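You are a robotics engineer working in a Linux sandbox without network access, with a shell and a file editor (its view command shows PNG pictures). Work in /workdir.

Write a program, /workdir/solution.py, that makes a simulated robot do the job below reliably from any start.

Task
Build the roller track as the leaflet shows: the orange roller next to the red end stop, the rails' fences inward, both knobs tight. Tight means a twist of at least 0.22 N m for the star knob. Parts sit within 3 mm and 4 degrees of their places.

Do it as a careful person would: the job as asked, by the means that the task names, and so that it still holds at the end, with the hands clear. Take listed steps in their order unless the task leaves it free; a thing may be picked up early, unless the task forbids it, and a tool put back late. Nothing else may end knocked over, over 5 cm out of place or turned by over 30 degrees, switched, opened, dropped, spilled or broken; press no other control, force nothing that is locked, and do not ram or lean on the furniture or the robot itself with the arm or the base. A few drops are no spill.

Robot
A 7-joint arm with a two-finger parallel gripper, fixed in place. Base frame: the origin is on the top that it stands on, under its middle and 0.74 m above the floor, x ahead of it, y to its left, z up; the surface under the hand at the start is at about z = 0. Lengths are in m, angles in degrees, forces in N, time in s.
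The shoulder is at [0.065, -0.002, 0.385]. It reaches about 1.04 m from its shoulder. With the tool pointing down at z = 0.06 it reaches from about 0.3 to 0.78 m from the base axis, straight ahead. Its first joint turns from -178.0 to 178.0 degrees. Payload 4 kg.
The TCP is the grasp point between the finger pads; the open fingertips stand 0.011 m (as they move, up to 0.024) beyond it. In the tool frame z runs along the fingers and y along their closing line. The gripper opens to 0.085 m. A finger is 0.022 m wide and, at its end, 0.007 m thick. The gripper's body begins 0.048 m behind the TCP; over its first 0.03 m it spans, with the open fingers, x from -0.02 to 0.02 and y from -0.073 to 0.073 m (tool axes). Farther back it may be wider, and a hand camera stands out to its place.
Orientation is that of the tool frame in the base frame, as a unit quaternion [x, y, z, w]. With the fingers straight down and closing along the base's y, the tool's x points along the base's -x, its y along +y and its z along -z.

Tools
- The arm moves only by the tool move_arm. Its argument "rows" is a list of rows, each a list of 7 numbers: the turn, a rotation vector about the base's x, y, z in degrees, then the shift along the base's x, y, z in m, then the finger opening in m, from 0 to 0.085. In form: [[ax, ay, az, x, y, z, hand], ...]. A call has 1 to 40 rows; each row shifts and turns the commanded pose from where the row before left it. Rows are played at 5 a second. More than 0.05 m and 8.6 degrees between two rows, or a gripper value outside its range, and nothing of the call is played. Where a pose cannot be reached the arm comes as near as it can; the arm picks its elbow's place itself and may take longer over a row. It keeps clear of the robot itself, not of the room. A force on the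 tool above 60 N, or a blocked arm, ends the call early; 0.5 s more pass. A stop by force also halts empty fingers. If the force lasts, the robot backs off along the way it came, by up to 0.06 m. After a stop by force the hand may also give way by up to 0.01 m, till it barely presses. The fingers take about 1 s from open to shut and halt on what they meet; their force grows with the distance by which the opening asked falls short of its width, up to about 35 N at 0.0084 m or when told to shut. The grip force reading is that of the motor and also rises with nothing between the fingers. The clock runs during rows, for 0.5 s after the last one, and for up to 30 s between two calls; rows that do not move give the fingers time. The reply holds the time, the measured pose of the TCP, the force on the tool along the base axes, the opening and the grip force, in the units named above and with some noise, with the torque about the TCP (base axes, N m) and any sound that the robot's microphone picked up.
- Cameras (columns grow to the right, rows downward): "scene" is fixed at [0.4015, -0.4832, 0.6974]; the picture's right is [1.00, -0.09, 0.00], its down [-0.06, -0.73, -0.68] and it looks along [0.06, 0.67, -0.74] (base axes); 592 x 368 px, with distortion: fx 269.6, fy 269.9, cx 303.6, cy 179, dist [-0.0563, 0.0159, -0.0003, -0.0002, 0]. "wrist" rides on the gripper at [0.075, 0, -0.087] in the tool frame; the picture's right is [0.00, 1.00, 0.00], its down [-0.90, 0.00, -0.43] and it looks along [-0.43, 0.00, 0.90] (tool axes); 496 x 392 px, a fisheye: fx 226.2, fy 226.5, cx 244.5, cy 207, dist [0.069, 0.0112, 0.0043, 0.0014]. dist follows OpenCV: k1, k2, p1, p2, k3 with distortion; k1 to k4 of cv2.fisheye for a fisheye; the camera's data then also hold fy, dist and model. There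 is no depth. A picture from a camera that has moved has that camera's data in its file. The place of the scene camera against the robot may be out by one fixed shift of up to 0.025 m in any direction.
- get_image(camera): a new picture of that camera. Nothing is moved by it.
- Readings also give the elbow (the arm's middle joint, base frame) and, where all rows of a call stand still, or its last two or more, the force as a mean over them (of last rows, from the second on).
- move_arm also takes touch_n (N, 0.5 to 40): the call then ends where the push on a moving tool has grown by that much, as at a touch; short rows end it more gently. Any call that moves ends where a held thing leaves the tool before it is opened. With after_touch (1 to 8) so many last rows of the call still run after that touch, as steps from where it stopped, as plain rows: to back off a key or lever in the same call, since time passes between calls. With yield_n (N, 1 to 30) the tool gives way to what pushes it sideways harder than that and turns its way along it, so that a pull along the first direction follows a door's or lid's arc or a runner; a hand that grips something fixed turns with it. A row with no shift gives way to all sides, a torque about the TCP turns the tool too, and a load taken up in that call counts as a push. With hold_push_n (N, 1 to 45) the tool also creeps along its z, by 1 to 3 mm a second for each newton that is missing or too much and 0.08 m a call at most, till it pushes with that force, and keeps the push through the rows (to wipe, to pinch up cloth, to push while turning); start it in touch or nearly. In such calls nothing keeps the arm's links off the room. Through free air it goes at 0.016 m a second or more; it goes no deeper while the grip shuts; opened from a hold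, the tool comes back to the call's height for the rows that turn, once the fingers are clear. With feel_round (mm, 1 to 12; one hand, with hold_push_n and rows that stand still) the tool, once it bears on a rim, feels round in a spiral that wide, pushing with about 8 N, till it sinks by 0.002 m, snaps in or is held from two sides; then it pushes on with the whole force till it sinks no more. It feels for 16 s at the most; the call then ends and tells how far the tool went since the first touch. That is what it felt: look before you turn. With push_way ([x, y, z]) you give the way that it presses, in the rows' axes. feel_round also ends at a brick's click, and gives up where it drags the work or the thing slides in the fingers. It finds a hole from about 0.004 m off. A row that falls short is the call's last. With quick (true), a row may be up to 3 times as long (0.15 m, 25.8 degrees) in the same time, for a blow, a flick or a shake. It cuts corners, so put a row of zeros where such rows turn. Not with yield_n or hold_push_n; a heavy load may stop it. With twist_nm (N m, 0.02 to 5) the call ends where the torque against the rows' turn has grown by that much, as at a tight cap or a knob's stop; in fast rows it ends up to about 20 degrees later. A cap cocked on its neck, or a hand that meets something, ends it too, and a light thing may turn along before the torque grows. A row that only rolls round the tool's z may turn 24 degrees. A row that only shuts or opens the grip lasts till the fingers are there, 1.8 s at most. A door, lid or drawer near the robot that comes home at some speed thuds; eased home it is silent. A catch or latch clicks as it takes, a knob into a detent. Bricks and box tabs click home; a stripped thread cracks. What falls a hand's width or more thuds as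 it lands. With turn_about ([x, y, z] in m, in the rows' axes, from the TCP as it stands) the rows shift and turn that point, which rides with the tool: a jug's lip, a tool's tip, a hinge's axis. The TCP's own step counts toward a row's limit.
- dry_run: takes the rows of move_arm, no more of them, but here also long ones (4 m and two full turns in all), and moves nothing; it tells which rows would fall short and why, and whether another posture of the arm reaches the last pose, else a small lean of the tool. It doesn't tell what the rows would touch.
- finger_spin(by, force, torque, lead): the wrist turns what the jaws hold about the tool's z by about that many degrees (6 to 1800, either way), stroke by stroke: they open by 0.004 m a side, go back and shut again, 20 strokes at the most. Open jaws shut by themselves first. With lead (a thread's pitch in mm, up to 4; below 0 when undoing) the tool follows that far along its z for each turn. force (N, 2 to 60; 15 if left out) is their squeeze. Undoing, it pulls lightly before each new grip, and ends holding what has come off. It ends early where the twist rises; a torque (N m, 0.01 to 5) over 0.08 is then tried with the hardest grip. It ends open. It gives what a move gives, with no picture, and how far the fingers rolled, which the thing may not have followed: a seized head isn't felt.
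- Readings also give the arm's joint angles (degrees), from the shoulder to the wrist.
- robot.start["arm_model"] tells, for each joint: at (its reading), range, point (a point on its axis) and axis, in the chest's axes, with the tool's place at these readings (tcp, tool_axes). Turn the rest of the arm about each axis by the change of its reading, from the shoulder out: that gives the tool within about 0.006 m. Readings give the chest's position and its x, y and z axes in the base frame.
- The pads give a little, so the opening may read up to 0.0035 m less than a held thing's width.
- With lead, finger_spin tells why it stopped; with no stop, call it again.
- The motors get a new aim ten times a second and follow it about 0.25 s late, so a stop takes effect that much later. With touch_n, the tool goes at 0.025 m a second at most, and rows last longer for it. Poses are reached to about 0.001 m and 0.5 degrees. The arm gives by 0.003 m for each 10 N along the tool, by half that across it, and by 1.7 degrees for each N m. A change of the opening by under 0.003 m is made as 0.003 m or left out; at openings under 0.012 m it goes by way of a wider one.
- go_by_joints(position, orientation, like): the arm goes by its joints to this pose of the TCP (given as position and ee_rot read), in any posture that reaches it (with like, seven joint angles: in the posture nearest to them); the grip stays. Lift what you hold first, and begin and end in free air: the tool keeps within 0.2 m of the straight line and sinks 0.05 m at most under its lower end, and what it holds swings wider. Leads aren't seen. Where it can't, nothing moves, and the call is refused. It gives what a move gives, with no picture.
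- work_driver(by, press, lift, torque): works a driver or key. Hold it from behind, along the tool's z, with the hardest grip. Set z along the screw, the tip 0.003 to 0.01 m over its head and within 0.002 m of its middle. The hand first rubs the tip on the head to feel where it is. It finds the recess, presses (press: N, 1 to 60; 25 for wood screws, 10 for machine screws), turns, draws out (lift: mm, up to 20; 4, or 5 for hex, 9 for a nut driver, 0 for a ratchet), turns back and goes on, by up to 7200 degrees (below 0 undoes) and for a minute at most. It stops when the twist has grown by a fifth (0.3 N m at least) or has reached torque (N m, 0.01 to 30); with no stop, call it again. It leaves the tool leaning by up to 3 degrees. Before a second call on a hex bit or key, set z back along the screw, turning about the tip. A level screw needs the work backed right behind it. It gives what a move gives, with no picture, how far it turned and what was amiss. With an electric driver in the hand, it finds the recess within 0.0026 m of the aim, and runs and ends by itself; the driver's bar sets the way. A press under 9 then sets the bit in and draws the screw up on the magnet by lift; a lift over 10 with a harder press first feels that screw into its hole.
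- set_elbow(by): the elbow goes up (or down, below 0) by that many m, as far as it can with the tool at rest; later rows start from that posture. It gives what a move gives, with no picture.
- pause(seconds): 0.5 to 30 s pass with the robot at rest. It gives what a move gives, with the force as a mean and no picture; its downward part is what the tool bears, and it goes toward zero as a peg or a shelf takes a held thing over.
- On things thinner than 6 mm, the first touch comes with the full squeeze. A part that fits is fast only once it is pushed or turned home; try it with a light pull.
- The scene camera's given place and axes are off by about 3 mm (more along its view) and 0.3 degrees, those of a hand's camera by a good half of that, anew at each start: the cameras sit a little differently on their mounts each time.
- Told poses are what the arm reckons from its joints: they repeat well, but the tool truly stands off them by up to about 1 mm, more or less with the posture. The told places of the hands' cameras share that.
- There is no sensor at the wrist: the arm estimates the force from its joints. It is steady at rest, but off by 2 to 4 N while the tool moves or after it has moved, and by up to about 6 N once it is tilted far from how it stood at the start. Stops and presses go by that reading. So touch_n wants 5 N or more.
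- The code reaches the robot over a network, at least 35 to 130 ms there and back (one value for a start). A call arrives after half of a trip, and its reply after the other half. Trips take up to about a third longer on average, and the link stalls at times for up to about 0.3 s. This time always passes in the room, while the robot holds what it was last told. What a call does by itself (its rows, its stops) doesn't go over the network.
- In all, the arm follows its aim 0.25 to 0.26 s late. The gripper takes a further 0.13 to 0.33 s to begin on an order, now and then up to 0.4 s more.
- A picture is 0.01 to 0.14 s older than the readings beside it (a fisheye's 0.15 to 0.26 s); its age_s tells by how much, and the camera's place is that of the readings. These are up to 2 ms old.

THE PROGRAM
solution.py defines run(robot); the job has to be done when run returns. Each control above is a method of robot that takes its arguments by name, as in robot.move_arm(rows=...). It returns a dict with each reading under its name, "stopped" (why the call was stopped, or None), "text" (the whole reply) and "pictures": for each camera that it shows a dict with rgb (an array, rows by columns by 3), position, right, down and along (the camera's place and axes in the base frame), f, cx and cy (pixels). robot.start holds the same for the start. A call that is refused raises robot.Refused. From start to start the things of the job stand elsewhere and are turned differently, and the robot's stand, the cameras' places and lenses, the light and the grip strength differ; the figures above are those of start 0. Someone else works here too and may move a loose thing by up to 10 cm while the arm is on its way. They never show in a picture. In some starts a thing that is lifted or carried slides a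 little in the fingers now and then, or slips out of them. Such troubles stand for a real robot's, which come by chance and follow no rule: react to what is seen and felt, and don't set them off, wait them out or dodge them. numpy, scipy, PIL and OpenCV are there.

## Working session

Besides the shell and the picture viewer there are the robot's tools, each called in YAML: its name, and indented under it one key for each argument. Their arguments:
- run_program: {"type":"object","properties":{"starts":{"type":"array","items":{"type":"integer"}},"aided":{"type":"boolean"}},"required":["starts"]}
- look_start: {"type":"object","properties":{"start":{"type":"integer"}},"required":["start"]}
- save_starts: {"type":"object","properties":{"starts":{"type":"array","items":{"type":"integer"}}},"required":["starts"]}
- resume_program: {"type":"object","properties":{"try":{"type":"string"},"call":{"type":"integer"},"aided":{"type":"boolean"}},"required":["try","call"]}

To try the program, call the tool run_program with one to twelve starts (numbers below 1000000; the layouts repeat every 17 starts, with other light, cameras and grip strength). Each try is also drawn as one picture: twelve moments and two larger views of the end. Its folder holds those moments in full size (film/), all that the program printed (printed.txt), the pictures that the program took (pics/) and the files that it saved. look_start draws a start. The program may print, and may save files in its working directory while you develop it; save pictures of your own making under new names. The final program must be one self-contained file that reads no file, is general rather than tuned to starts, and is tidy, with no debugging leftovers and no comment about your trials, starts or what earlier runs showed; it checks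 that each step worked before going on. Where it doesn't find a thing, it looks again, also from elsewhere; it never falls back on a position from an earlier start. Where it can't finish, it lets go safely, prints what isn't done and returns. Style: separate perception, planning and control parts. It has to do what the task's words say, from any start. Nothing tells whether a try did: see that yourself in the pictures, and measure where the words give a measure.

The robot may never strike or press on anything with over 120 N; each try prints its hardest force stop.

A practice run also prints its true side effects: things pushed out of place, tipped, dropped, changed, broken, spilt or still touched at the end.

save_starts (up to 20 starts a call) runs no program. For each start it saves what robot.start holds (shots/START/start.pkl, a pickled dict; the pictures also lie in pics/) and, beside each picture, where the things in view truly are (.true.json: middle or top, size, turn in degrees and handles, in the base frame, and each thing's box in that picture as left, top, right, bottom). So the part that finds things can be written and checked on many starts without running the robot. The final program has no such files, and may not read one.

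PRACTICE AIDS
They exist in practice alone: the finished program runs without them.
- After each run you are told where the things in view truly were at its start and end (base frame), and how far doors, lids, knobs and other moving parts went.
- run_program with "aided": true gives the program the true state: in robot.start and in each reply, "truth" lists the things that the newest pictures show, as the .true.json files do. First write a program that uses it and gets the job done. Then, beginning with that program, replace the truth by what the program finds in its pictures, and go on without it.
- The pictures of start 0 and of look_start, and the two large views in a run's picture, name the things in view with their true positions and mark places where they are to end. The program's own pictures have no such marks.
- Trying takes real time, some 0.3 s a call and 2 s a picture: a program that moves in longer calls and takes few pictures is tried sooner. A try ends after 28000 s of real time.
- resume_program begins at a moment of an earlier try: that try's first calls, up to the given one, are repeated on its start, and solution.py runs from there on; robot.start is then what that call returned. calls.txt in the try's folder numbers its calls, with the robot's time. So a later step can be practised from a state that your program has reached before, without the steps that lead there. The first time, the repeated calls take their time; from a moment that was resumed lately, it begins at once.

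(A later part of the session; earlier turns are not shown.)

resume_program:
  try: "029_start17"
  call: 229

```text
start 17: the program ran to its end; ended at 4532 s after 1683 calls; force stops 0; side effects: none; picture: runs/032_start17/film.png
truly, at the start (base frame, m): steel roller middle [0.33, 0.637, 0.019], turned -90.0 degrees; steel roller middle [0.33, 0.413, 0.019], turned -90.0 degrees; steel roller middle [0.33, 0.525, 0.019], turned -90.0 degrees; steel roller middle [0.33, 0.469, 0.019], turned -90.0 degrees; brake roller middle [0.33, 0.581, 0.019], turned -90.0 degrees; guide rail middle [0.282, -0.014, 0.013], turned -3.0 degrees; guide rail middle [0.39, -0.123, 0.013], turned 0.0 degrees; star knob middle [0.414, -0.284, 0.02], turned 42.0 degrees; star knob middle [0.331, -0.224, 0.02], turned -117.0 degrees; leaflet middle [0.636, 0.245, 0.133], turned -86.0 degrees; track frame middle [0.33, 0.2, 0.039], turned -90.0 degrees
truly, at the end (base frame, m): steel roller middle [0.331, 0.208, 0.038], turned -90.0 degrees; steel roller middle [0.331, 0.319, 0.038], turned -90.0 degrees; steel roller middle [0.331, 0.152, 0.038], turned -90.0 degrees; steel roller middle [0.33, 0.264, 0.038], turned -90.0 degrees; brake roller middle [0.331, 0.096, 0.038], turned -90.0 degrees; guide rail middle [0.429, 0.2, 0.059], turned -90.0 degrees; guide rail middle [0.231, 0.201, 0.059], turned 90.0 degrees; star knob middle [0.227, 0.2, 0.068], turned 99.0 degrees; star knob middle [0.433, 0.2, 0.068], turned 17.0 degrees; track frame middle [0.33, 0.2, 0.039], turned -90.0 degrees; leaflet middle [0.636, 0.245, 0.133], turned -86.0 degrees
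Setback: no knob was found
Setback: no knob was found
Setback: no knob was found
Setback: no knob was found
The roller track is built.
```

```bash
cd /workdir; grep "HUNT\|RIGHT\|PRINT\|real time" runs/032_start17/trace.txt | cut -c1-175
```

```text
    HUNT0 knob [287. 182.  52.] 4 views 21s s0.40 w0.32 [284. 193.  33.] tilt 45 z [-0.   -0.71  0.7 ] x [ 0.14 -0.7  -0.7 ] no 0.00
    HUNT1 knob [314. 451.  14.] 4 views 11s s0.07 w0.03 [318. 483.  26.] tilt 143 z [ 0.56  0.22 -0.8 ] x [-0.83  0.17 -0.53] no 0.07
    HUNT2 knob [329. 439.  23.] 4 views 15s s0.09 w0.05 [308. 462.  19.] tilt 7 z [-0.08  0.1   0.99] x [-0.94  0.32 -0.11] no 0.09
    HUNT3 knob [344. 519.  32.] 4 views 12s s0.35 w0.12 [367. 500.   8.] tilt 65 z [ 0.91 -0.    0.43] x [ 0.37  0.51 -0.78] no 0.35
    HUNT4 knob [323. 435.  25.] 4 views 20s s0.14 w0.12 [313. 434.  27.] tilt 38 z [-0.54  0.29  0.79] x [-0.65  0.45 -0.61] no 0.14
    HUNT5 knob [336. 428.  29.] 4 views 18s s0.20 w0.01 [336. 419.  10.] tilt 55 z [-0.   -0.82  0.58] x [ 0.61 -0.45 -0.64] no 0.20
    HUNT6 knob [288. 185.  53.] 4 views 33s s0.27 w0.25 [284. 194.  37.] tilt 43 z [ 0.22 -0.64  0.73] x [ 0.71 -0.41 -0.57] no 0.00
    HUNT7 knob [318. 592.  16.] 4 views 11s s0.12 w0.08 [300. 608.  19.] tilt 44 z [ 0.54 -0.43  0.72] x [ 0.57 -0.45 -0.69] no 0.12
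    HUNT8 knob [340. 438.  20.] 4 views 14s s0.17 w0.04 [313. 463.  31.] tilt 53 z [-0.8  0.   0.6] x [-0.6   0.04 -0.8 ] no 0.17
    HUNT9 knob [346. 441.  18.] 4 views 11s s0.06 w0.02 [345. 494.  34.] tilt 131 z [-0.76 -0.01 -0.65] x [ 0.65 -0.02 -0.76] no 0.06
    HUNT10 knob [366.  84.  24.] 4 views 21s s0.44 w0.08 [374.  67.  18.] tilt 73 z [-0.02  0.95  0.3 ] x [ 0.01  0.3  -0.95] no 0.00
    HUNT11 knob [327. 542.  41.] 4 views 15s s0.06 w0.03 [322. 541.  33.] tilt 144 z [ 0.58  0.04 -0.81] x [-0.81  0.03 -0.58] no 0.06
    HUNT12 knob [285. 186.  55.] 4 views 36s s0.39 w0.31 [284. 193.  32.] tilt 43 z [ 0.02 -0.68  0.73] x [ 0.14 -0.72 -0.68] no 0.00
    HUNT13 knob [338. 419.  19.] 4 views 15s s0.13 w0.07 [358. 449.   5.] tilt 126 z [-0.71 -0.38 -0.59] x [ 0.45  0.41 -0.8 ] no 0.13
    HUNT14 knob [309. 417.  18.] 4 views 13s s0.11 w0.06 [326. 429.  41.] tilt 135 z [ 0.66  0.26 -0.71] x [-0.74  0.03 -0.67] no 0.11
    HUNT15 knob [316. 552.  40.] 4 views 11s s0.12 w0.04 [313. 577.  36.] tilt 124 z [ 0.83 -0.07 -0.55] x [-0.33  0.74 -0.59] no 0.12
    HUNT16 knob [325. 436.  21.] 4 views 15s s0.08 w0.06 [326. 457.   9.] tilt 92 z [-0.91 -0.41 -0.03] x [ 0.15 -0.27 -0.95] no 0.08
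    HUNT17 knob [313. 586.  26.] 4 views 11s s0.12 w0.07 [349. 595.  31.] tilt 53 z [ 0.8  -0.01  0.61] x [ 0.42  0.74 -0.53] no 0.12
    HUNT18 knob [330. 600.  12.] 4 views 10s s0.08 w0.05 [344. 588.  25.] tilt 138 z [-0.67 -0.02 -0.74] x [ 0.58 -0.63 -0.51] no 0.08
    HUNT19 knob [323. 430.  18.] 4 views 16s s0.11 w0.04 [312. 451.  12.] tilt 53 z [-0.78  0.19  0.6 ] x [-0.59  0.11 -0.8 ] no 0.11
    HUNT20 knob [328. 585.  20.] 4 views 15s s0.09 w0.05 [349. 535.  37.] tilt 134 z [-0.72 -0.02 -0.69] x [ 0.68 -0.2  -0.7 ] no 0.09
    HUNT21 knob [335. 594.  12.] 4 views 12s s0.09 w0.02 [324. 593.  23.] tilt 176 z [-0.06  0.03 -1.  ] x [ 0.91 -0.4  -0.06] no 0.09
    HUNT22 knob [287. 186.  52.] 4 views 19s s0.41 w0.38 [284. 193.  32.] tilt 45 z [ 0.01 -0.7   0.71] x [ 0.12 -0.7  -0.7 ] no 0.00
PRINT Setback: no knob was found
    HUNT23 knob [288. 184.  53.] 4 views 20s s0.37 w0.32 [284. 193.  33.] tilt 45 z [ 0.   -0.71  0.71] x [ 0.16 -0.7  -0.7 ] no 0.00
    HUNT24 knob [349. 417.  23.] 4 views 9s s0.12 w0.03 [353. 441.   8.] tilt 49 z [ 0.76 -0.02  0.65] x [ 0.65  0.04 -0.76] no 0.12
    HUNT25 knob [334. 438.  30.] 4 views 10s s0.12 w0.05 [309. 429.  14.] tilt 82 z [0.97 0.18 0.15] x [ 0.15 -0.02 -0.99] no 0.12
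    HUNT26 knob [338. 467.  70.] 4 views 9s s0.08 w0.03 [333. 459.  11.] tilt 95 z [ 0.95 -0.31 -0.08] x [ 0.07  0.44 -0.9 ] no 0.08
    HUNT27 knob [335. 431.  30.] 4 views 11s s0.20 w0.03 [306. 441.  22.] tilt 55 z [-0.82  0.    0.57] x [-0.57 -0.06 -0.82] no 0.20
    HUNT28 knob [286. 184.  49.] 4 views 21s s0.44 w0.39 [284. 192.  32.] tilt 42 z [ 0.06 -0.67  0.74] x [ 0.13 -0.73 -0.67] no 0.00
    HUNT29 knob [-84. 266.  66.] 2 views 5s s0.00 w0.00 [-156.  270.   66.] tilt 0 z [-0. -0.  1.] x [-0.98  0.18  0.  ] no 0.00
    HUNT30 knob [-110.  225.   16.] 2 views 5s s0.29 w0.00 [-129.  221.   17.] tilt 66 z [ 0.91 -0.    0.41] x [ 0.41 -0.01 -0.91] no 0.29
    HUNT31 knob [346. 436.  15.] 4 views 11s s0.10 w0.03 [347. 428.  14.] tilt 43 z [ 0.35 -0.59  0.73] x [ 0.83 -0.17 -0.53] no 0.10
    HUNT32 knob [286. 184.  48.] 4 views 22s s0.28 w0.27 [284. 195.  36.] tilt 42 z [ 0.19 -0.65  0.74] x [ 0.73 -0.41 -0.55] no 0.00
    HUNT33 knob [345. 559.  30.] 4 views 9s s0.11 w0.05 [317. 589.  37.] tilt 37 z [0.49 0.36 0.79] x [ 0.66  0.44 -0.61] no 0.11
    HUNT34 knob [318. 608.  14.] 4 views 9s s0.11 w0.05 [337. 631.  38.] tilt 139 z [-0.6  -0.27 -0.75] x [ 0.66  0.36 -0.66] no 0.11
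PRINT Setback: no knob was found
    HUNT35 knob [289. 188.  62.] 4 views 19s s0.31 w0.29 [283. 192.  31.] tilt 32 z [ 0.21 -0.49  0.85] x [ 0.8  -0.41 -0.43] no 0.00
    HUNT36 knob [334. 422.  20.] 4 views 9s s0.07 w0.04 [351. 445.  39.] tilt 142 z [-0.58  0.21 -0.79] x [ 0.43 -0.74 -0.51] no 0.07
    HUNT37 knob [321. 424.  27.] 4 views 10s s0.19 w0.04 [330. 439.  38.] tilt 56 z [ 0.   -0.83  0.56] x [ 0.15 -0.56 -0.82] no 0.19
    HUNT38 knob [341. 534.  42.] 4 views 9s s0.10 w0.06 [359. 541.  27.] tilt 48 z [ 0.71 -0.22  0.67] x [ 0.65 -0.16 -0.74] no 0.10
    HUNT39 knob [286. 182.  48.] 4 views 21s s0.30 w0.29 [283. 180.  51.] tilt 150 z [ 0.12  0.48 -0.87] x [-0.78 -0.49 -0.39] no 0.00
    HUNT40 knob [323. 418.  15.] 4 views 9s s0.14 w0.04 [309. 445.   9.] tilt 54 z [-0.81  0.03  0.59] x [-0.49 -0.59 -0.64] no 0.14
    HUNT41 knob [338. 433.  13.] 4 views 11s s0.10 w0.09 [362. 434.  28.] tilt 136 z [-0.27  0.64 -0.72] x [-0.27 -0.77 -0.59] no 0.10
    HUNT42 knob [327. 553.  34.] 4 views 9s s0.17 w0.00 [337. 563.  62.] tilt 61 z [ 0.88 -0.    0.48] x [ 0.48  0.05 -0.88] no 0.17
    HUNT43 knob [332. 431.  16.] 4 views 8s s0.10 w0.08 [306. 451.  23.] tilt 85 z [ 1.   -0.02  0.09] x [ 0.08  0.63 -0.77] no 0.10
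    HUNT44 knob [318. 437.  19.] 4 views 9s s0.09 w0.05 [327. 476.  41.] tilt 140 z [ 0.62  0.16 -0.76] x [-0.73  0.48 -0.5 ] no 0.09
    HUNT45 knob [371.  76.  24.] 4 views 17s s0.49 w0.47 [390.  79.  21.] tilt 140 z [ 0.56 -0.33 -0.76] x [-0.26  0.8  -0.54] no 0.00
    HUNT46 knob [287.  83.  24.] 3 views 14s s0.45 w0.25 [308.  68.  -2.] tilt 45 z [-0.59  0.39  0.71] x [-0.46  0.56 -0.69] no 0.00
PRINT Setback: no knob was found
    HUNT47 knob [286. 187.  49.] 4 views 34s s0.30 w0.30 [284. 194.  36.] tilt 42 z [ 0.18 -0.65  0.74] x [ 0.75 -0.39 -0.53] no 0.00
    HUNT48 knob [355. 424.  91.] 4 views 14s s0.12 w0.09 [352. 454.  66.] tilt 140 z [-0.63 -0.12 -0.76] x [ 0.71 -0.47 -0.52] no 0.12
    HUNT49 knob [321. 424.  13.] 4 views 9s s0.10 w0.07 [316. 457.  46.] tilt 143 z [ 0.39 -0.47 -0.79] x [-0.45  0.65 -0.61] no 0.10
    HUNT50 knob [332. 595.  17.] 4 views 13s s0.30 w0.07 [366. 558.   9.] tilt 59 z [ 0.86 -0.01  0.51] x [ 0.51  0.11 -0.86] no 0.30
    HUNT51 knob [328. 420.  28.] 4 views 9s s0.09 w0.05 [347. 449.  47.] tilt 83 z [-0.97 -0.19  0.13] x [-0.07 -0.28 -0.96] no 0.09
    HUNT52 knob [288. 187.  52.] 4 views 19s s0.42 w0.36 [284. 193.  32.] tilt 42 z [ 0.03 -0.67  0.74] x [ 0.15 -0.73 -0.67] no 0.00
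    HUNT53 knob [355. 588.  15.] 4 views 9s s0.07 w0.06 [326. 590.  33.] tilt 90 z [ 1.   -0.09  0.01] x [ 0.   -0.07 -1.  ] no 0.07
    HUNT54 knob [325. 587.  19.] 4 views 8s s0.07 w0.03 [342. 579.  31.] tilt 135 z [-0.66 -0.24 -0.71] x [ 0.68  0.19 -0.7 ] no 0.07
    HUNT55 knob [322. 426.  22.] 4 views 14s s0.10 w0.07 [310. 442.  36.] tilt 69 z [ 0.8  -0.49  0.36] x [ 0.54  0.3  -0.79] no 0.10
    HUNT56 knob [285. 185.  48.] 4 views 20s s0.36 w0.28 [285. 193.  33.] tilt 44 z [-0.   -0.7   0.72] x [ 0.15 -0.71 -0.69] no 0.00
    HUNT57 knob [344. 598.  17.] 4 views 9s s0.14 w0.06 [353. 626.  14.] tilt 136 z [-0.69 -0.09 -0.72] x [ 0.66  0.35 -0.67] no 0.14
    HUNT58 knob [312. 600.  13.] 4 views 8s s0.10 w0.03 [312. 594.  15.] tilt 146 z [ 0.55  0.   -0.83] x [-0.73  0.49 -0.48] no 0.10
PRINT Setback: no knob was found
    HUNT59 knob [289. 186.  54.] 4 views 29s s0.38 w0.32 [283. 192.  32.] tilt 38 z [ 0.05 -0.61  0.79] x [ 0.16 -0.78 -0.61] no 0.00
    HUNT60 knob [345. 416.  18.] 4 views 14s s0.14 w0.08 [366. 427.  21.] tilt 128 z [ 0.2  -0.76 -0.61] x [ 0.37  0.64 -0.67] no 0.14
    HUNT61 knob [323. 415.  25.] 4 views 18s s0.22 w0.03 [333. 415.   5.] tilt 58 z [-0.   -0.85  0.53] x [ 0.44 -0.48 -0.76] no 0.22
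    HUNT62 knob [334. 497.  69.] 4 views 11s s0.20 w0.04 [363. 520.  19.] tilt 66 z [0.91 0.01 0.41] x [ 0.3   0.68 -0.67] no 0.20
    HUNT63 knob [323. 425.  15.] 4 views 13s s0.22 w0.02 [306. 444.  23.] tilt 54 z [-0.81  0.03  0.59] x [-0.58 -0.18 -0.79] no 0.22
    HUNT64 knob [345. 425.  21.] 4 views 12s s0.18 w0.04 [365. 437.  17.] tilt 79 z [0.98 0.03 0.2 ] x [ 0.15  0.54 -0.83] no 0.18
    HUNT65 knob [287. 185.  51.] 4 views 20s s0.50 w0.44 [284. 174.  51.] tilt 130 z [ 0.    0.76 -0.65] x [-0.79 -0.39 -0.46] no 0.50
    HUNT66 knob [-91. 267.  78.] 2 views 5s s0.08 w0.01 [-138.  288.   57.] tilt 48 z [0.6  0.44 0.67] x [ 0.12  0.77 -0.62] no 0.08
    RIGHT 4s [284. 174.  51.] tilt 130 z [ 0.    0.76 -0.65] x [-0.79 -0.39 -0.46] take [49.3   0.29  0.08 45.34 10.52 -5.73] put [-56.61   0.31   0.03  47.9  -35.    -0.  ] w
    HUNT67 knob [328. 460.  13.] 4 views 9s s0.08 w0.06 [325. 457.   9.] tilt 89 z [-0.89 -0.46  0.02] x [ 0.15 -0.33 -0.93] no 0.08
    HUNT68 knob [318. 415.  28.] 4 views 11s s0.25 w0.07 [326. 411. -11.] tilt 95 z [-0.01 -1.   -0.09] x [ 0.62  0.07 -0.78] no 0.25
    HUNT69 knob [331. 575.  30.] 4 views 8s s0.06 w0.03 [316. 568.  22.] tilt 148 z [ 0.53 -0.02 -0.85] x [-0.85 -0.09 -0.53] no 0.06
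    HUNT70 knob [377.  75.  30.] 4 views 16s s0.46 w0.22 [351.  83.   7.] tilt 101 z [-0.02 -0.98 -0.19] x [ 0.48  0.16 -0.87] no 0.00
    HUNT71 knob [339. 431.  20.] 4 views 11s s0.12 w0.09 [340. 425.  34.] tilt 121 z [ 0.85 -0.07 -0.52] x [-0.39  0.58 -0.72] no 0.12
    HUNT72 knob [307. 423.  16.] 4 views 8s s0.11 w0.07 [308. 453.  20.] tilt 145 z [ 0.51  0.26 -0.82] x [-0.86  0.17 -0.49] no 0.11
    HUNT73 knob [ 439. -281.   24.] 4 views 8s s0.74 w0.63 [ 437. -277.   16.] tilt 91 z [ 1.   -0.02 -0.01] x [-0.    0.47 -0.88] OK
    RIGHT 1s [ 437. -277.   16.] tilt 91 z [ 1.   -0.02 -0.01] x [-0.    0.47 -0.88] take [-27.95   0.57   0.03  26.84  20.72  -1.98] put [   3.15    0.4     0.04 -101.86  -70
PRINT The roller track is built.
real time 5013.733226060867 cpu 1625.090119885
```

```bash
cd /workdir; ls; wc -l src/*.py; cat dev/build.sh; awk 'length>120' src/*.py | head
```

```text
__pycache__
dev
m1.png
m2.png
m3.png
m4.png
old
pics
runs
shots
solution.py
src
start0
  439 src/1_models.py
  566 src/2_perception.py
  342 src/3_planning.py
  241 src/4_control.py
  385 src/5_job.py
 1973 total
cd /workdir; if [ "$1" = final ]; then cat src/[1-5]*.py > solution.py; elif [ "$1" = drop ]; then cat src/[1-5]*.py dev/trace.py dev/drop.py > solution.py; echo "$2" >> solution.py; else cat src/[1-5]*.py dev/trace.py > solution.py; fi; python3 -m py_compile solution.py && wc -l solution.py
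# A rail that has fallen or is hemmed in may also be held by its plate or by an end, and such a knob by its head from any
```

```bash
cd /workdir; cat src/1_models.py
```

```text
"""Builds the roller track: rollers into the frame, rails onto their pins, knobs screwed tight.

Parts of this file: models, perception, planning, control, and the job that ties them together.
Lengths are in m and angles in degrees; a pose is a 4 x 4 matrix.
"""
import copy
import itertools
from collections import Counter, namedtuple
from contextlib import suppress
from functools import lru_cache

import cv2
import numpy as np
from scipy import ndimage
from scipy.spatial.transform import Rotation

# ======================================================================================
# Models: poses, solids, and the shapes of the parts and of the hand
# ======================================================================================

UP = np.array([0.0, 0.0, 1.0])


def pose(x=0.0, y=0.0, z=0.0, yaw=0.0, pitch=0.0, roll=0.0):
    """A pose that is turned by yaw about z, then by roll about its x, then by pitch about its y."""
    result = np.eye(4)
    result[:3, :3] = Rotation.from_euler("ZXY", [yaw, roll, pitch], degrees=True).as_matrix()
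    result[:3, 3] = x, y, z
    return result


def inverse(place):
    result = np.eye(4)
    result[:3, :3] = place[:3, :3].T
    result[:3, 3] = -place[:3, :3].T @ place[:3, 3]
    return result


def transform(place, points):
    return np.asarray(points) @ place[:3, :3].T + place[:3, 3]


def shifted(place, shift):
    result = place.copy()
    result[:3, 3] += shift
    return result


def turned(place, centre, angle, axis=UP):
    """The pose after a turn about the axis through centre."""
    return nudged(np.eye(4), np.r_[centre, angle * axis]) @ shifted(place, -centre)


def nudged(place, step):
    """The pose after a shift and a turn (a rotation vector), both in its own axes."""
    change = np.eye(4)
    change[:3, :3] = Rotation.from_rotvec(step[3:], degrees=True).as_matrix()
    change[:3, 3] = step[:3]
    return place @ change


def offset(start, end):
    """The step for which nudged(start, step) is end."""
    change = inverse(start) @ end
    return np.r_[change[:3, 3], Rotation.from_matrix(change[:3, :3]).as_rotvec(degrees=True)]


def heading(place):
    return np.degrees(np.arctan2(place[1, 0], place[0, 0]))


def tilt(place):
    return np.degrees(np.arccos(np.clip(place[2, 2], -1, 1)))


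def levelled(place):
    return pose(*place[:3, 3], heading(place))


def wrap(angle, period=360.0):
    return (angle + period / 2) % period - period / 2


def unit(vectors):
    return vectors / (np.linalg.norm(vectors, axis=-1, keepdims=True) + 1e-12)


def spread(half, spacing):
    """The middles of the even steps, none longer than spacing, from -half to half."""
    count = max(1, int(np.ceil(2 * half / spacing - 0.05)))
    return (2 * np.arange(count) + 1 - count) * half / count


def beyond(excesses):
    """The distance from a solid (below 0: inside), given how far points are past its faces in each direction."""
    return np.sqrt(sum(np.maximum(excess, 0) ** 2 for excess in excesses)) + np.minimum(np.max(excesses, axis=0), 0)


class Box:
    """A block. traced tells which of its edges perception follows: "all", "top" or None."""

    def __init__(self, x, y, z, material, side=None, traced=None, place=None):
        low, high = np.sort([x, y, z], axis=1).T
        self.half = (high - low) / 2
        self.place = (np.eye(4) if place is None else place) @ pose(*(low + high) / 2)
        self.material, self.side, self.traced = material, side or material, traced

    def hit(self, eye, rays):
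        """How far each ray goes till it enters (inf: it misses), and whether it enters by the top."""
        rays = np.where(np.abs(rays) < 1e-9, 1e-9, rays)
        near = (-np.sign(rays) * self.half - eye) / rays
        far = (np.sign(rays) * self.half - eye) / rays
        enter = near.max(axis=1)
        depth = np.where((enter <= far.min(axis=1)) & (enter > 0), enter, np.inf)
        return depth, (near[:, 2] == enter) & (rays[:, 2] < 0)

    def distance(self, points):
        return beyond([np.abs(points[:, axis]) - self.half[axis] for axis in range(3)])

    def edges(self, eye, spacing):
        """Points on the traced edges, and the edges' directions there."""
        points, directions = [], []
        for axis, first, second in itertools.product(range(3), (-1, 1), (-1, 1)):
            corner = np.insert([first, second], axis, 0) * self.half
            if self.traced == "all" or corner[2] > 0:
                direction = np.eye(3)[axis]
                points.append(corner + np.outer(spread(self.half[axis], spacing), direction))
                directions.append(np.tile(direction, (len(points[-1]), 1)))
        return np.vstack(points), np.vstack(directions)

    def shell(self, spacing):
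        """Points all over the surface."""
        grid = np.meshgrid(*[np.linspace(-h, h, int(np.ceil(2 * h / spacing)) + 1) for h in self.half])
        points = np.stack(grid, axis=-1).reshape(-1, 3)
        return points[(np.abs(points) > self.half - 1e-9).any(axis=1)]


class Rod:
    """A cylinder along the z of its place."""

    def __init__(self, radius, z, material, traced=None, place=None):
        self.radius, self.half = radius, abs(z[1] - z[0]) / 2
        self.place = (np.eye(4) if place is None else place) @ pose(z=(z[0] + z[1]) / 2)
        self.material, self.side, self.traced = material, material, traced

    def rim(self, angles):
        return self.radius * np.stack([np.cos(angles), np.sin(angles), 0 * angles], axis=-1)

    def crossing(self, eye, rays):
        """Where each ray enters and leaves the cylinder, and whether it enters by an end."""
        along = np.where(np.abs(rays[:, 2]) < 1e-9, 1e-9, rays[:, 2])
        near, far = (-np.sign(along) * self.half - eye[2]) / along, (np.sign(along) * self.half - eye[2]) / along
        square = (rays[:, :2] ** 2).sum(axis=1) + 1e-12
        middle = -(rays[:, :2] @ eye[:2]) / square
        chord = middle ** 2 - (eye[:2] @ eye[:2] - self.radius ** 2) / square
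        root = np.sqrt(np.maximum(chord, 0))
        enter, leave = np.maximum(near, middle - root), np.minimum(far, middle + root)
        return np.where((chord > 0) & (enter <= leave) & (enter > 0), enter, np.inf), leave, near == enter

    def hit(self, eye, rays):
        enter, _, by_end = self.crossing(eye, rays)
        return enter, by_end

    def distance(self, points):
        return beyond([np.hypot(points[:, 0], points[:, 1]) - self.radius, np.abs(points[:, 2]) - self.half])

    def grazed(self, eye):
        """The angles round the rim at which sight lines graze the mantle."""
        away = np.hypot(eye[0], eye[1])
        if away <= self.radius:
            return np.zeros(0)
        return np.arctan2(eye[1], eye[0]) + np.array([-1, 1]) * np.arccos(self.radius / away)

    def edges(self, eye, spacing):
        count = max(12, int(4 * np.pi * self.radius / spacing))
        angles = np.linspace(0, 2 * np.pi, count, endpoint=False)
        rim, tangent = self.rim(angles), unit(self.rim(angles + 1e-3) - self.rim(angles - 1e-3))
        points, directions = [rim + self.half * UP], [tangent]
        if self.traced == "all":
            lines = (self.rim(self.grazed(eye))[:, None] + np.outer(spread(self.half, spacing), UP)).reshape(-1, 3)
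            points += [rim - self.half * UP, lines]
            directions += [tangent, np.tile(UP, (len(lines), 1))]
        return np.vstack(points), np.vstack(directions)

    def shell(self, spacing):
        angles = np.linspace(0, 2 * np.pi, max(12, int(2 * np.pi * self.radius / spacing)), endpoint=False)
        levels = np.linspace(-self.half, self.half, int(np.ceil(2 * self.half / spacing)) + 1)
        return (self.rim(angles)[:, None] + np.outer(levels, UP)).reshape(-1, 3)


class Hole(Rod):
    """A hole through a plate: it shows where a sight line passes both of its ends."""

    def hit(self, eye, rays):
        enter, leave, by_end = self.crossing(eye, rays)
        return np.where(by_end & (np.abs(eye[2] + leave * rays[:, 2]) > self.half - 1e-6), enter, np.inf), by_end

    def edges(self, eye, spacing):
        points, directions = super().edges(eye, spacing)
        to_near_end = (np.sign(eye[2]) * self.half - points[:, 2]) / (eye[2] - points[:, 2])
        return points + (eye - points) * to_near_end[:, None], directions


class Star(Rod):
    """The knob's head: a prism with six lobes, one of them along x."""

    def reach(self, angles):
        return self.radius - KNOB_NOTCH * (0.5 - 0.5 * np.cos(6 * angles)) ** 0.75

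    def rim(self, angles):
        return self.reach(angles)[..., None] * np.stack([np.cos(angles), np.sin(angles), 0 * angles], axis=-1)

    def hit(self, eye, rays):
        enter, leave, by_end = self.crossing(eye, rays)
        near = np.isfinite(enter)
        depths = enter[near, None] + (leave - enter)[near, None] * np.linspace(0, 1, 16)
        x, y = (eye[i] + depths * rays[near, i, None] for i in (0, 1))
        enter[near] = np.where(np.hypot(x, y) <= self.reach(np.arctan2(y, x)), depths, np.inf).min(axis=1)
        return enter, by_end

    def grazed(self, eye):
        angles = np.radians(np.arange(360.0))
        rim = self.rim(angles)
        facing = np.cross(self.rim(angles + 1e-3) - rim, eye - rim)[:, 2] > 0
        return angles[facing != np.roll(facing, 1)]


class Body:
    """A rigid thing: its kind, its solids and its pose in the base frame."""

    def __init__(self, kind, solids, spacing=0.004):
        self.kind, self.solids, self.spacing, self.pose = kind, solids, spacing, np.eye(4)
        points = self.shell(0.1)
        self.bounds = Box(*zip(points.min(axis=0) - 0.002, points.max(axis=0) + 0.002), None)

    def at(self, place):
        moved = copy.copy(self)
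        moved.pose = place
        return moved

    @property
    def position(self):
        return self.pose[:3, 3]

    @property
    def middle(self):
        return transform(self.pose, self.bounds.place[:3, 3])

    def distance(self, points):
        """How far each point is from the body (below 0: inside); farther points get a lower bound."""
        local = transform(inverse(self.pose), points)
        result = self.bounds.distance(local - self.bounds.place[:3, 3])
        near = result < 0.035
        if near.any():
            distances = [solid.distance(transform(inverse(solid.place), local[near])) for solid in self.solids]
            result[near] = np.min(distances, axis=0)
        return result

    def edges(self, eye):
        """Points on the traced edges as seen from eye, and the edges' directions, in the body's frame."""
        points, directions = [], []
        for solid in self.solids:
            if solid.traced:
                on_edge, along = solid.edges(transform(inverse(self.pose @ solid.place), eye), self.spacing)
                points.append(transform(solid.place, on_edge))
                directions.append(along @ solid.place[:3, :3].T)
        return np.vstack(points), np.vstack(directions)

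    def shell(self, spacing):
        """Points all over the surface, in the body's frame."""
        return np.vstack([transform(solid.place, solid.shell(spacing)) for solid in self.solids])


# The frame's origin is on the bench under its middle; its x points to the red end stop.
BEAM_TOP = 0.046
SLOTS = (-0.120, -0.064, -0.008, 0.048, 0.104)
AXLE_HEIGHT = 0.038
STUD_LINE = 0.102
STUD_TOP = 0.0625
PIN_SPAN = 0.110

# A roller's origin is its middle, and its x is its axis.
ROLLER_RADIUS = 0.015
RACK_TOP = 0.004

# A rail's origin is on its underside at the middle hole; its x runs along it, and its fence is on the -y side.
RAIL_PLATE = 0.003
FENCE_LINE = -0.021
FENCE_TOP = 0.025

# A knob's origin is in the middle of its underside.
KNOB_TOP = 0.038
KNOB_NOTCH = 0.004
WASHER_RADIUS = 0.012
KNOB_WIDTH, KNOB_SPAN = 0.0325, 0.0374  # across its flats, and across its lobes
THREAD_PITCH = 0.00125
THREAD_LENGTH = 0.0075


def make_frame():
    solids = [Box((0.147, 0.150), (-0.0787, 0.0787), (0.016, 0.0782), "red", traced="all"),
              Box((0.137, 0.150), (-0.079, 0.079), (0.016, 0.020), "red"),
              Box((0.110, 0.140), (-0.094, 0.094), (0, 0.016), "bright", "wood", "top"),
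              Box((-0.140, -0.110), (-0.094, 0.094), (0, 0.016), "bright", "wood")]
    borders = [-0.1485] + [slot + sign * 0.0064 for slot in SLOTS for sign in (-1, 1)] + [0.1485]
    for sign in (-1, 1):
        strip = (sign * 0.080, sign * 0.094)
        solids += [Box((-0.150, 0.150), (sign * 0.094, sign * 0.1178), (0, BEAM_TOP), "bright", "wood", "top"),
                   Box((borders[0], borders[-1]), strip, (0.018, 0.034), "black"),
                   Rod(0.004, (BEAM_TOP, STUD_TOP), "steel", place=pose(y=sign * STUD_LINE))]
        solids += [Box(borders[i:i + 2], strip, (0.034, BEAM_TOP), "dark", "black", "top") for i in range(0, 12, 2)]
        solids += [Rod(0.0025, (BEAM_TOP, 0.053), "steel", place=pose(x, sign * STUD_LINE))
                   for x in (-PIN_SPAN, PIN_SPAN)]
    return Body("frame", solids, 0.005)


def make_track(parts):
    """The frame with parts that are posed in its axes.

    A rail hides a beam and its slots, so the edges of rail, stud, pins and rollers are followed instead.
    """
    covered = [np.sign(part.position[1]) for part in parts if part.kind == "rail"]
    solids = []
    for body in [FRAME] + parts:
        for solid in map(copy.copy, body.solids):
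            solid.place = body.pose @ solid.place
            if body is FRAME and np.sign(solid.place[1, 3]) in covered:
                solid.traced = "all" if solid.material == "steel" else None
            elif body is not FRAME and (not covered or body.kind == "knob" or solid.material == "steel"):
                solid.traced = None
            solids.append(solid)
    return Body("frame", solids, FRAME.spacing)


def make_roller(material):
    along = pose(pitch=90)
    solids = [Rod(ROLLER_RADIUS, (-0.075, 0.075), material, "all", along)]
    for sign in (-1, 1):
        solids += [Rod(0.0146, (sign * 0.075, sign * 0.0779), "dark", "all", along),
                   Rod(0.004, (sign * 0.0779, sign * 0.091), "steel", "all", along)]
    return Body(material + " roller", solids)


def make_rack():
    """The piece of the dark rack under and beside one roller, with its chocks, in that roller's frame."""
    solids = [Box((-0.057, 0.057), (-0.07, 0.07), (-ROLLER_RADIUS - RACK_TOP, -ROLLER_RADIUS), "unknown")]
    solids += [Box((x * 0.044, x * 0.057), (y * 0.012, y * 0.02), (-ROLLER_RADIUS, -0.006), "unknown")
               for x in (-1, 1) for y in (-1, 1)]
    return Body("rack", solids)


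def make_rail():
    solids = [Box((-0.14, 0.14), (-0.0225, 0.015), (0, RAIL_PLATE), "yellow", traced="all"),
              Box((-0.14, 0.14), (-0.0225, -0.0196), (0, FENCE_TOP), "yellow", traced="all")]
    solids += [Hole(radius, (-1e-5, RAIL_PLATE + 1e-5), "hole", "all", pose(x))
               for x, radius in ((-PIN_SPAN, 0.003), (0, 0.0045), (PIN_SPAN, 0.003))]
    return Body("rail", solids)


def make_knob():
    return Body("knob", [Star(KNOB_SPAN / 2, (0.0258, KNOB_TOP), "dark", "all"),
                         Rod(0.0088, (0.002, 0.0258), "dark", "all"),
                         Rod(WASHER_RADIUS, (0, 0.002), "steel"),
                         Rod(0.004, (-1e-5, 0), "black", "all")], 0.003)


def make_leaflet():
    """Its origin is under the middle of the board's lower edge, and the board leans back toward x."""
    board = Box((0, 0.004), (-0.21, 0.21), (0, 0.297), "bright", traced="all", place=pose(z=0.007, pitch=30))
    return Body("leaflet", [board, Box((0.02, 0.19), (-0.2, 0.2), (0, 0.005), "wood")], 0.01)


def make_stand():
    """The robot's own stand and lowest links."""
    return Body("stand", [Box((-0.09, 0.12), (-0.13, 0.215), (0.067, 0.1), "dark"),
                          Rod(0.1, (0, 0.067), "dark"),
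                          Rod(0.05, (0.1, 0.44), "bright", place=pose(0.06)),
                          Rod(0.03, (0.1, 1.0), "dark", place=pose(-0.06, 0.17))])


WIDE_OPEN = 0.085


def fingertip(opening):
    """How far the fingertips stand beyond the TCP; they swing on links 0.0575 long."""
    return np.sqrt(0.0575 ** 2 - (opening / 2 - 0.0057) ** 2) - 0.033


def link(start, end, half_width, half_thickness):
    """A bar of the hand between two points given as (y, z) in the tool frame."""
    dy, dz = np.subtract(end, start)
    return Box((-half_width, half_width), (-half_thickness, half_thickness),
               (-0.7 * half_thickness, np.hypot(dy, dz) + 0.7 * half_thickness), "unknown",
               place=pose(0, *start, roll=np.degrees(np.arctan2(-dy, dz))))


@lru_cache(maxsize=64)
def make_hand(opening):
    """The gripper with its cameras and the wrist, in the tool frame."""
    pad, tip, camera = opening / 2, fingertip(opening), pose(0.075, 0, -0.087, pitch=-25.5)
    solids = [Box((-0.02, 0.02), (-0.038, 0.038), (-0.078, -0.052), "unknown"),
              Rod(0.038, (-0.15, -0.075), "unknown"),
              Rod(0.045, (-0.33, -0.15), "unknown"),
              Box((-0.015, 0.015), (-0.015, 0.015), (-0.032, -0.001), "unknown", place=camera),
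              Box((0.03, 0.085), (-0.047, 0.047), (-0.19, -0.13), "unknown"),
              Box((-0.058, -0.035), (-0.022, 0.022), (-0.135, -0.085), "unknown")]
    for sign in (-1, 1):
        knuckle, elbow = (sign * (pad + 0.0075), tip - 0.0445), (sign * (pad + 0.0255), tip - 0.051)
        solids += [Box((-0.011, 0.011), (sign * pad, sign * (pad + 0.007)), (tip - 0.0375, tip), "unknown"),
                   link((sign * (pad + 0.007), tip - 0.019), (sign * (pad + 0.013), tip - 0.044), 0.008, 0.005),
                   link(knuckle, elbow, 0.008, 0.0065),
                   link(knuckle, (sign * 0.0132, -0.0775), 0.0195, 0.006),
                   link(elbow, (sign * (0.055 + 0.17 * pad), -0.065 - 0.5 * pad), 0.0135, 0.006)]
    return Body("hand", solids)


class Pad(Box):
    """A finger's pad. Only its edges at the tip and its inner rear edge stand out against the bench."""

    def edges(self, eye, spacing):
        points, directions = super().edges(eye, spacing)
        inner = points[:, 1] * self.place[1, 3] < 0
        rear = inner & (points[:, 0] < 0) & (directions[:, 2] > 0)
        off_corner = (np.abs(points[:, 0]) < self.half[0] - 0.003) | (points[:, 2] < self.half[2] - 0.003)
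        keep = ((points[:, 2] == self.half[2]) | rear) & (off_corner | (directions[:, 1] > 0))
        return points[keep], directions[keep]


def make_fingers(opening):
    """The two finger pads alone, for finding where the hand camera truly sits."""
    pad, tip = opening / 2, fingertip(opening) - 0.0007
    pads = [Pad((-0.0101, 0.0093), (sign * pad, sign * (pad + 0.007)), (tip - 0.0375, tip), "dark", traced="all")
            for sign in (-1, 1)]
    return Body("fingers", pads, 0.001)


FRAME, RAIL, KNOB, LEAFLET, STAND = make_frame(), make_rail(), make_knob(), make_leaflet(), make_stand()
STEEL_ROLLER, ORANGE_ROLLER, RACK = make_roller("steel"), make_roller("orange"), make_rack()
```

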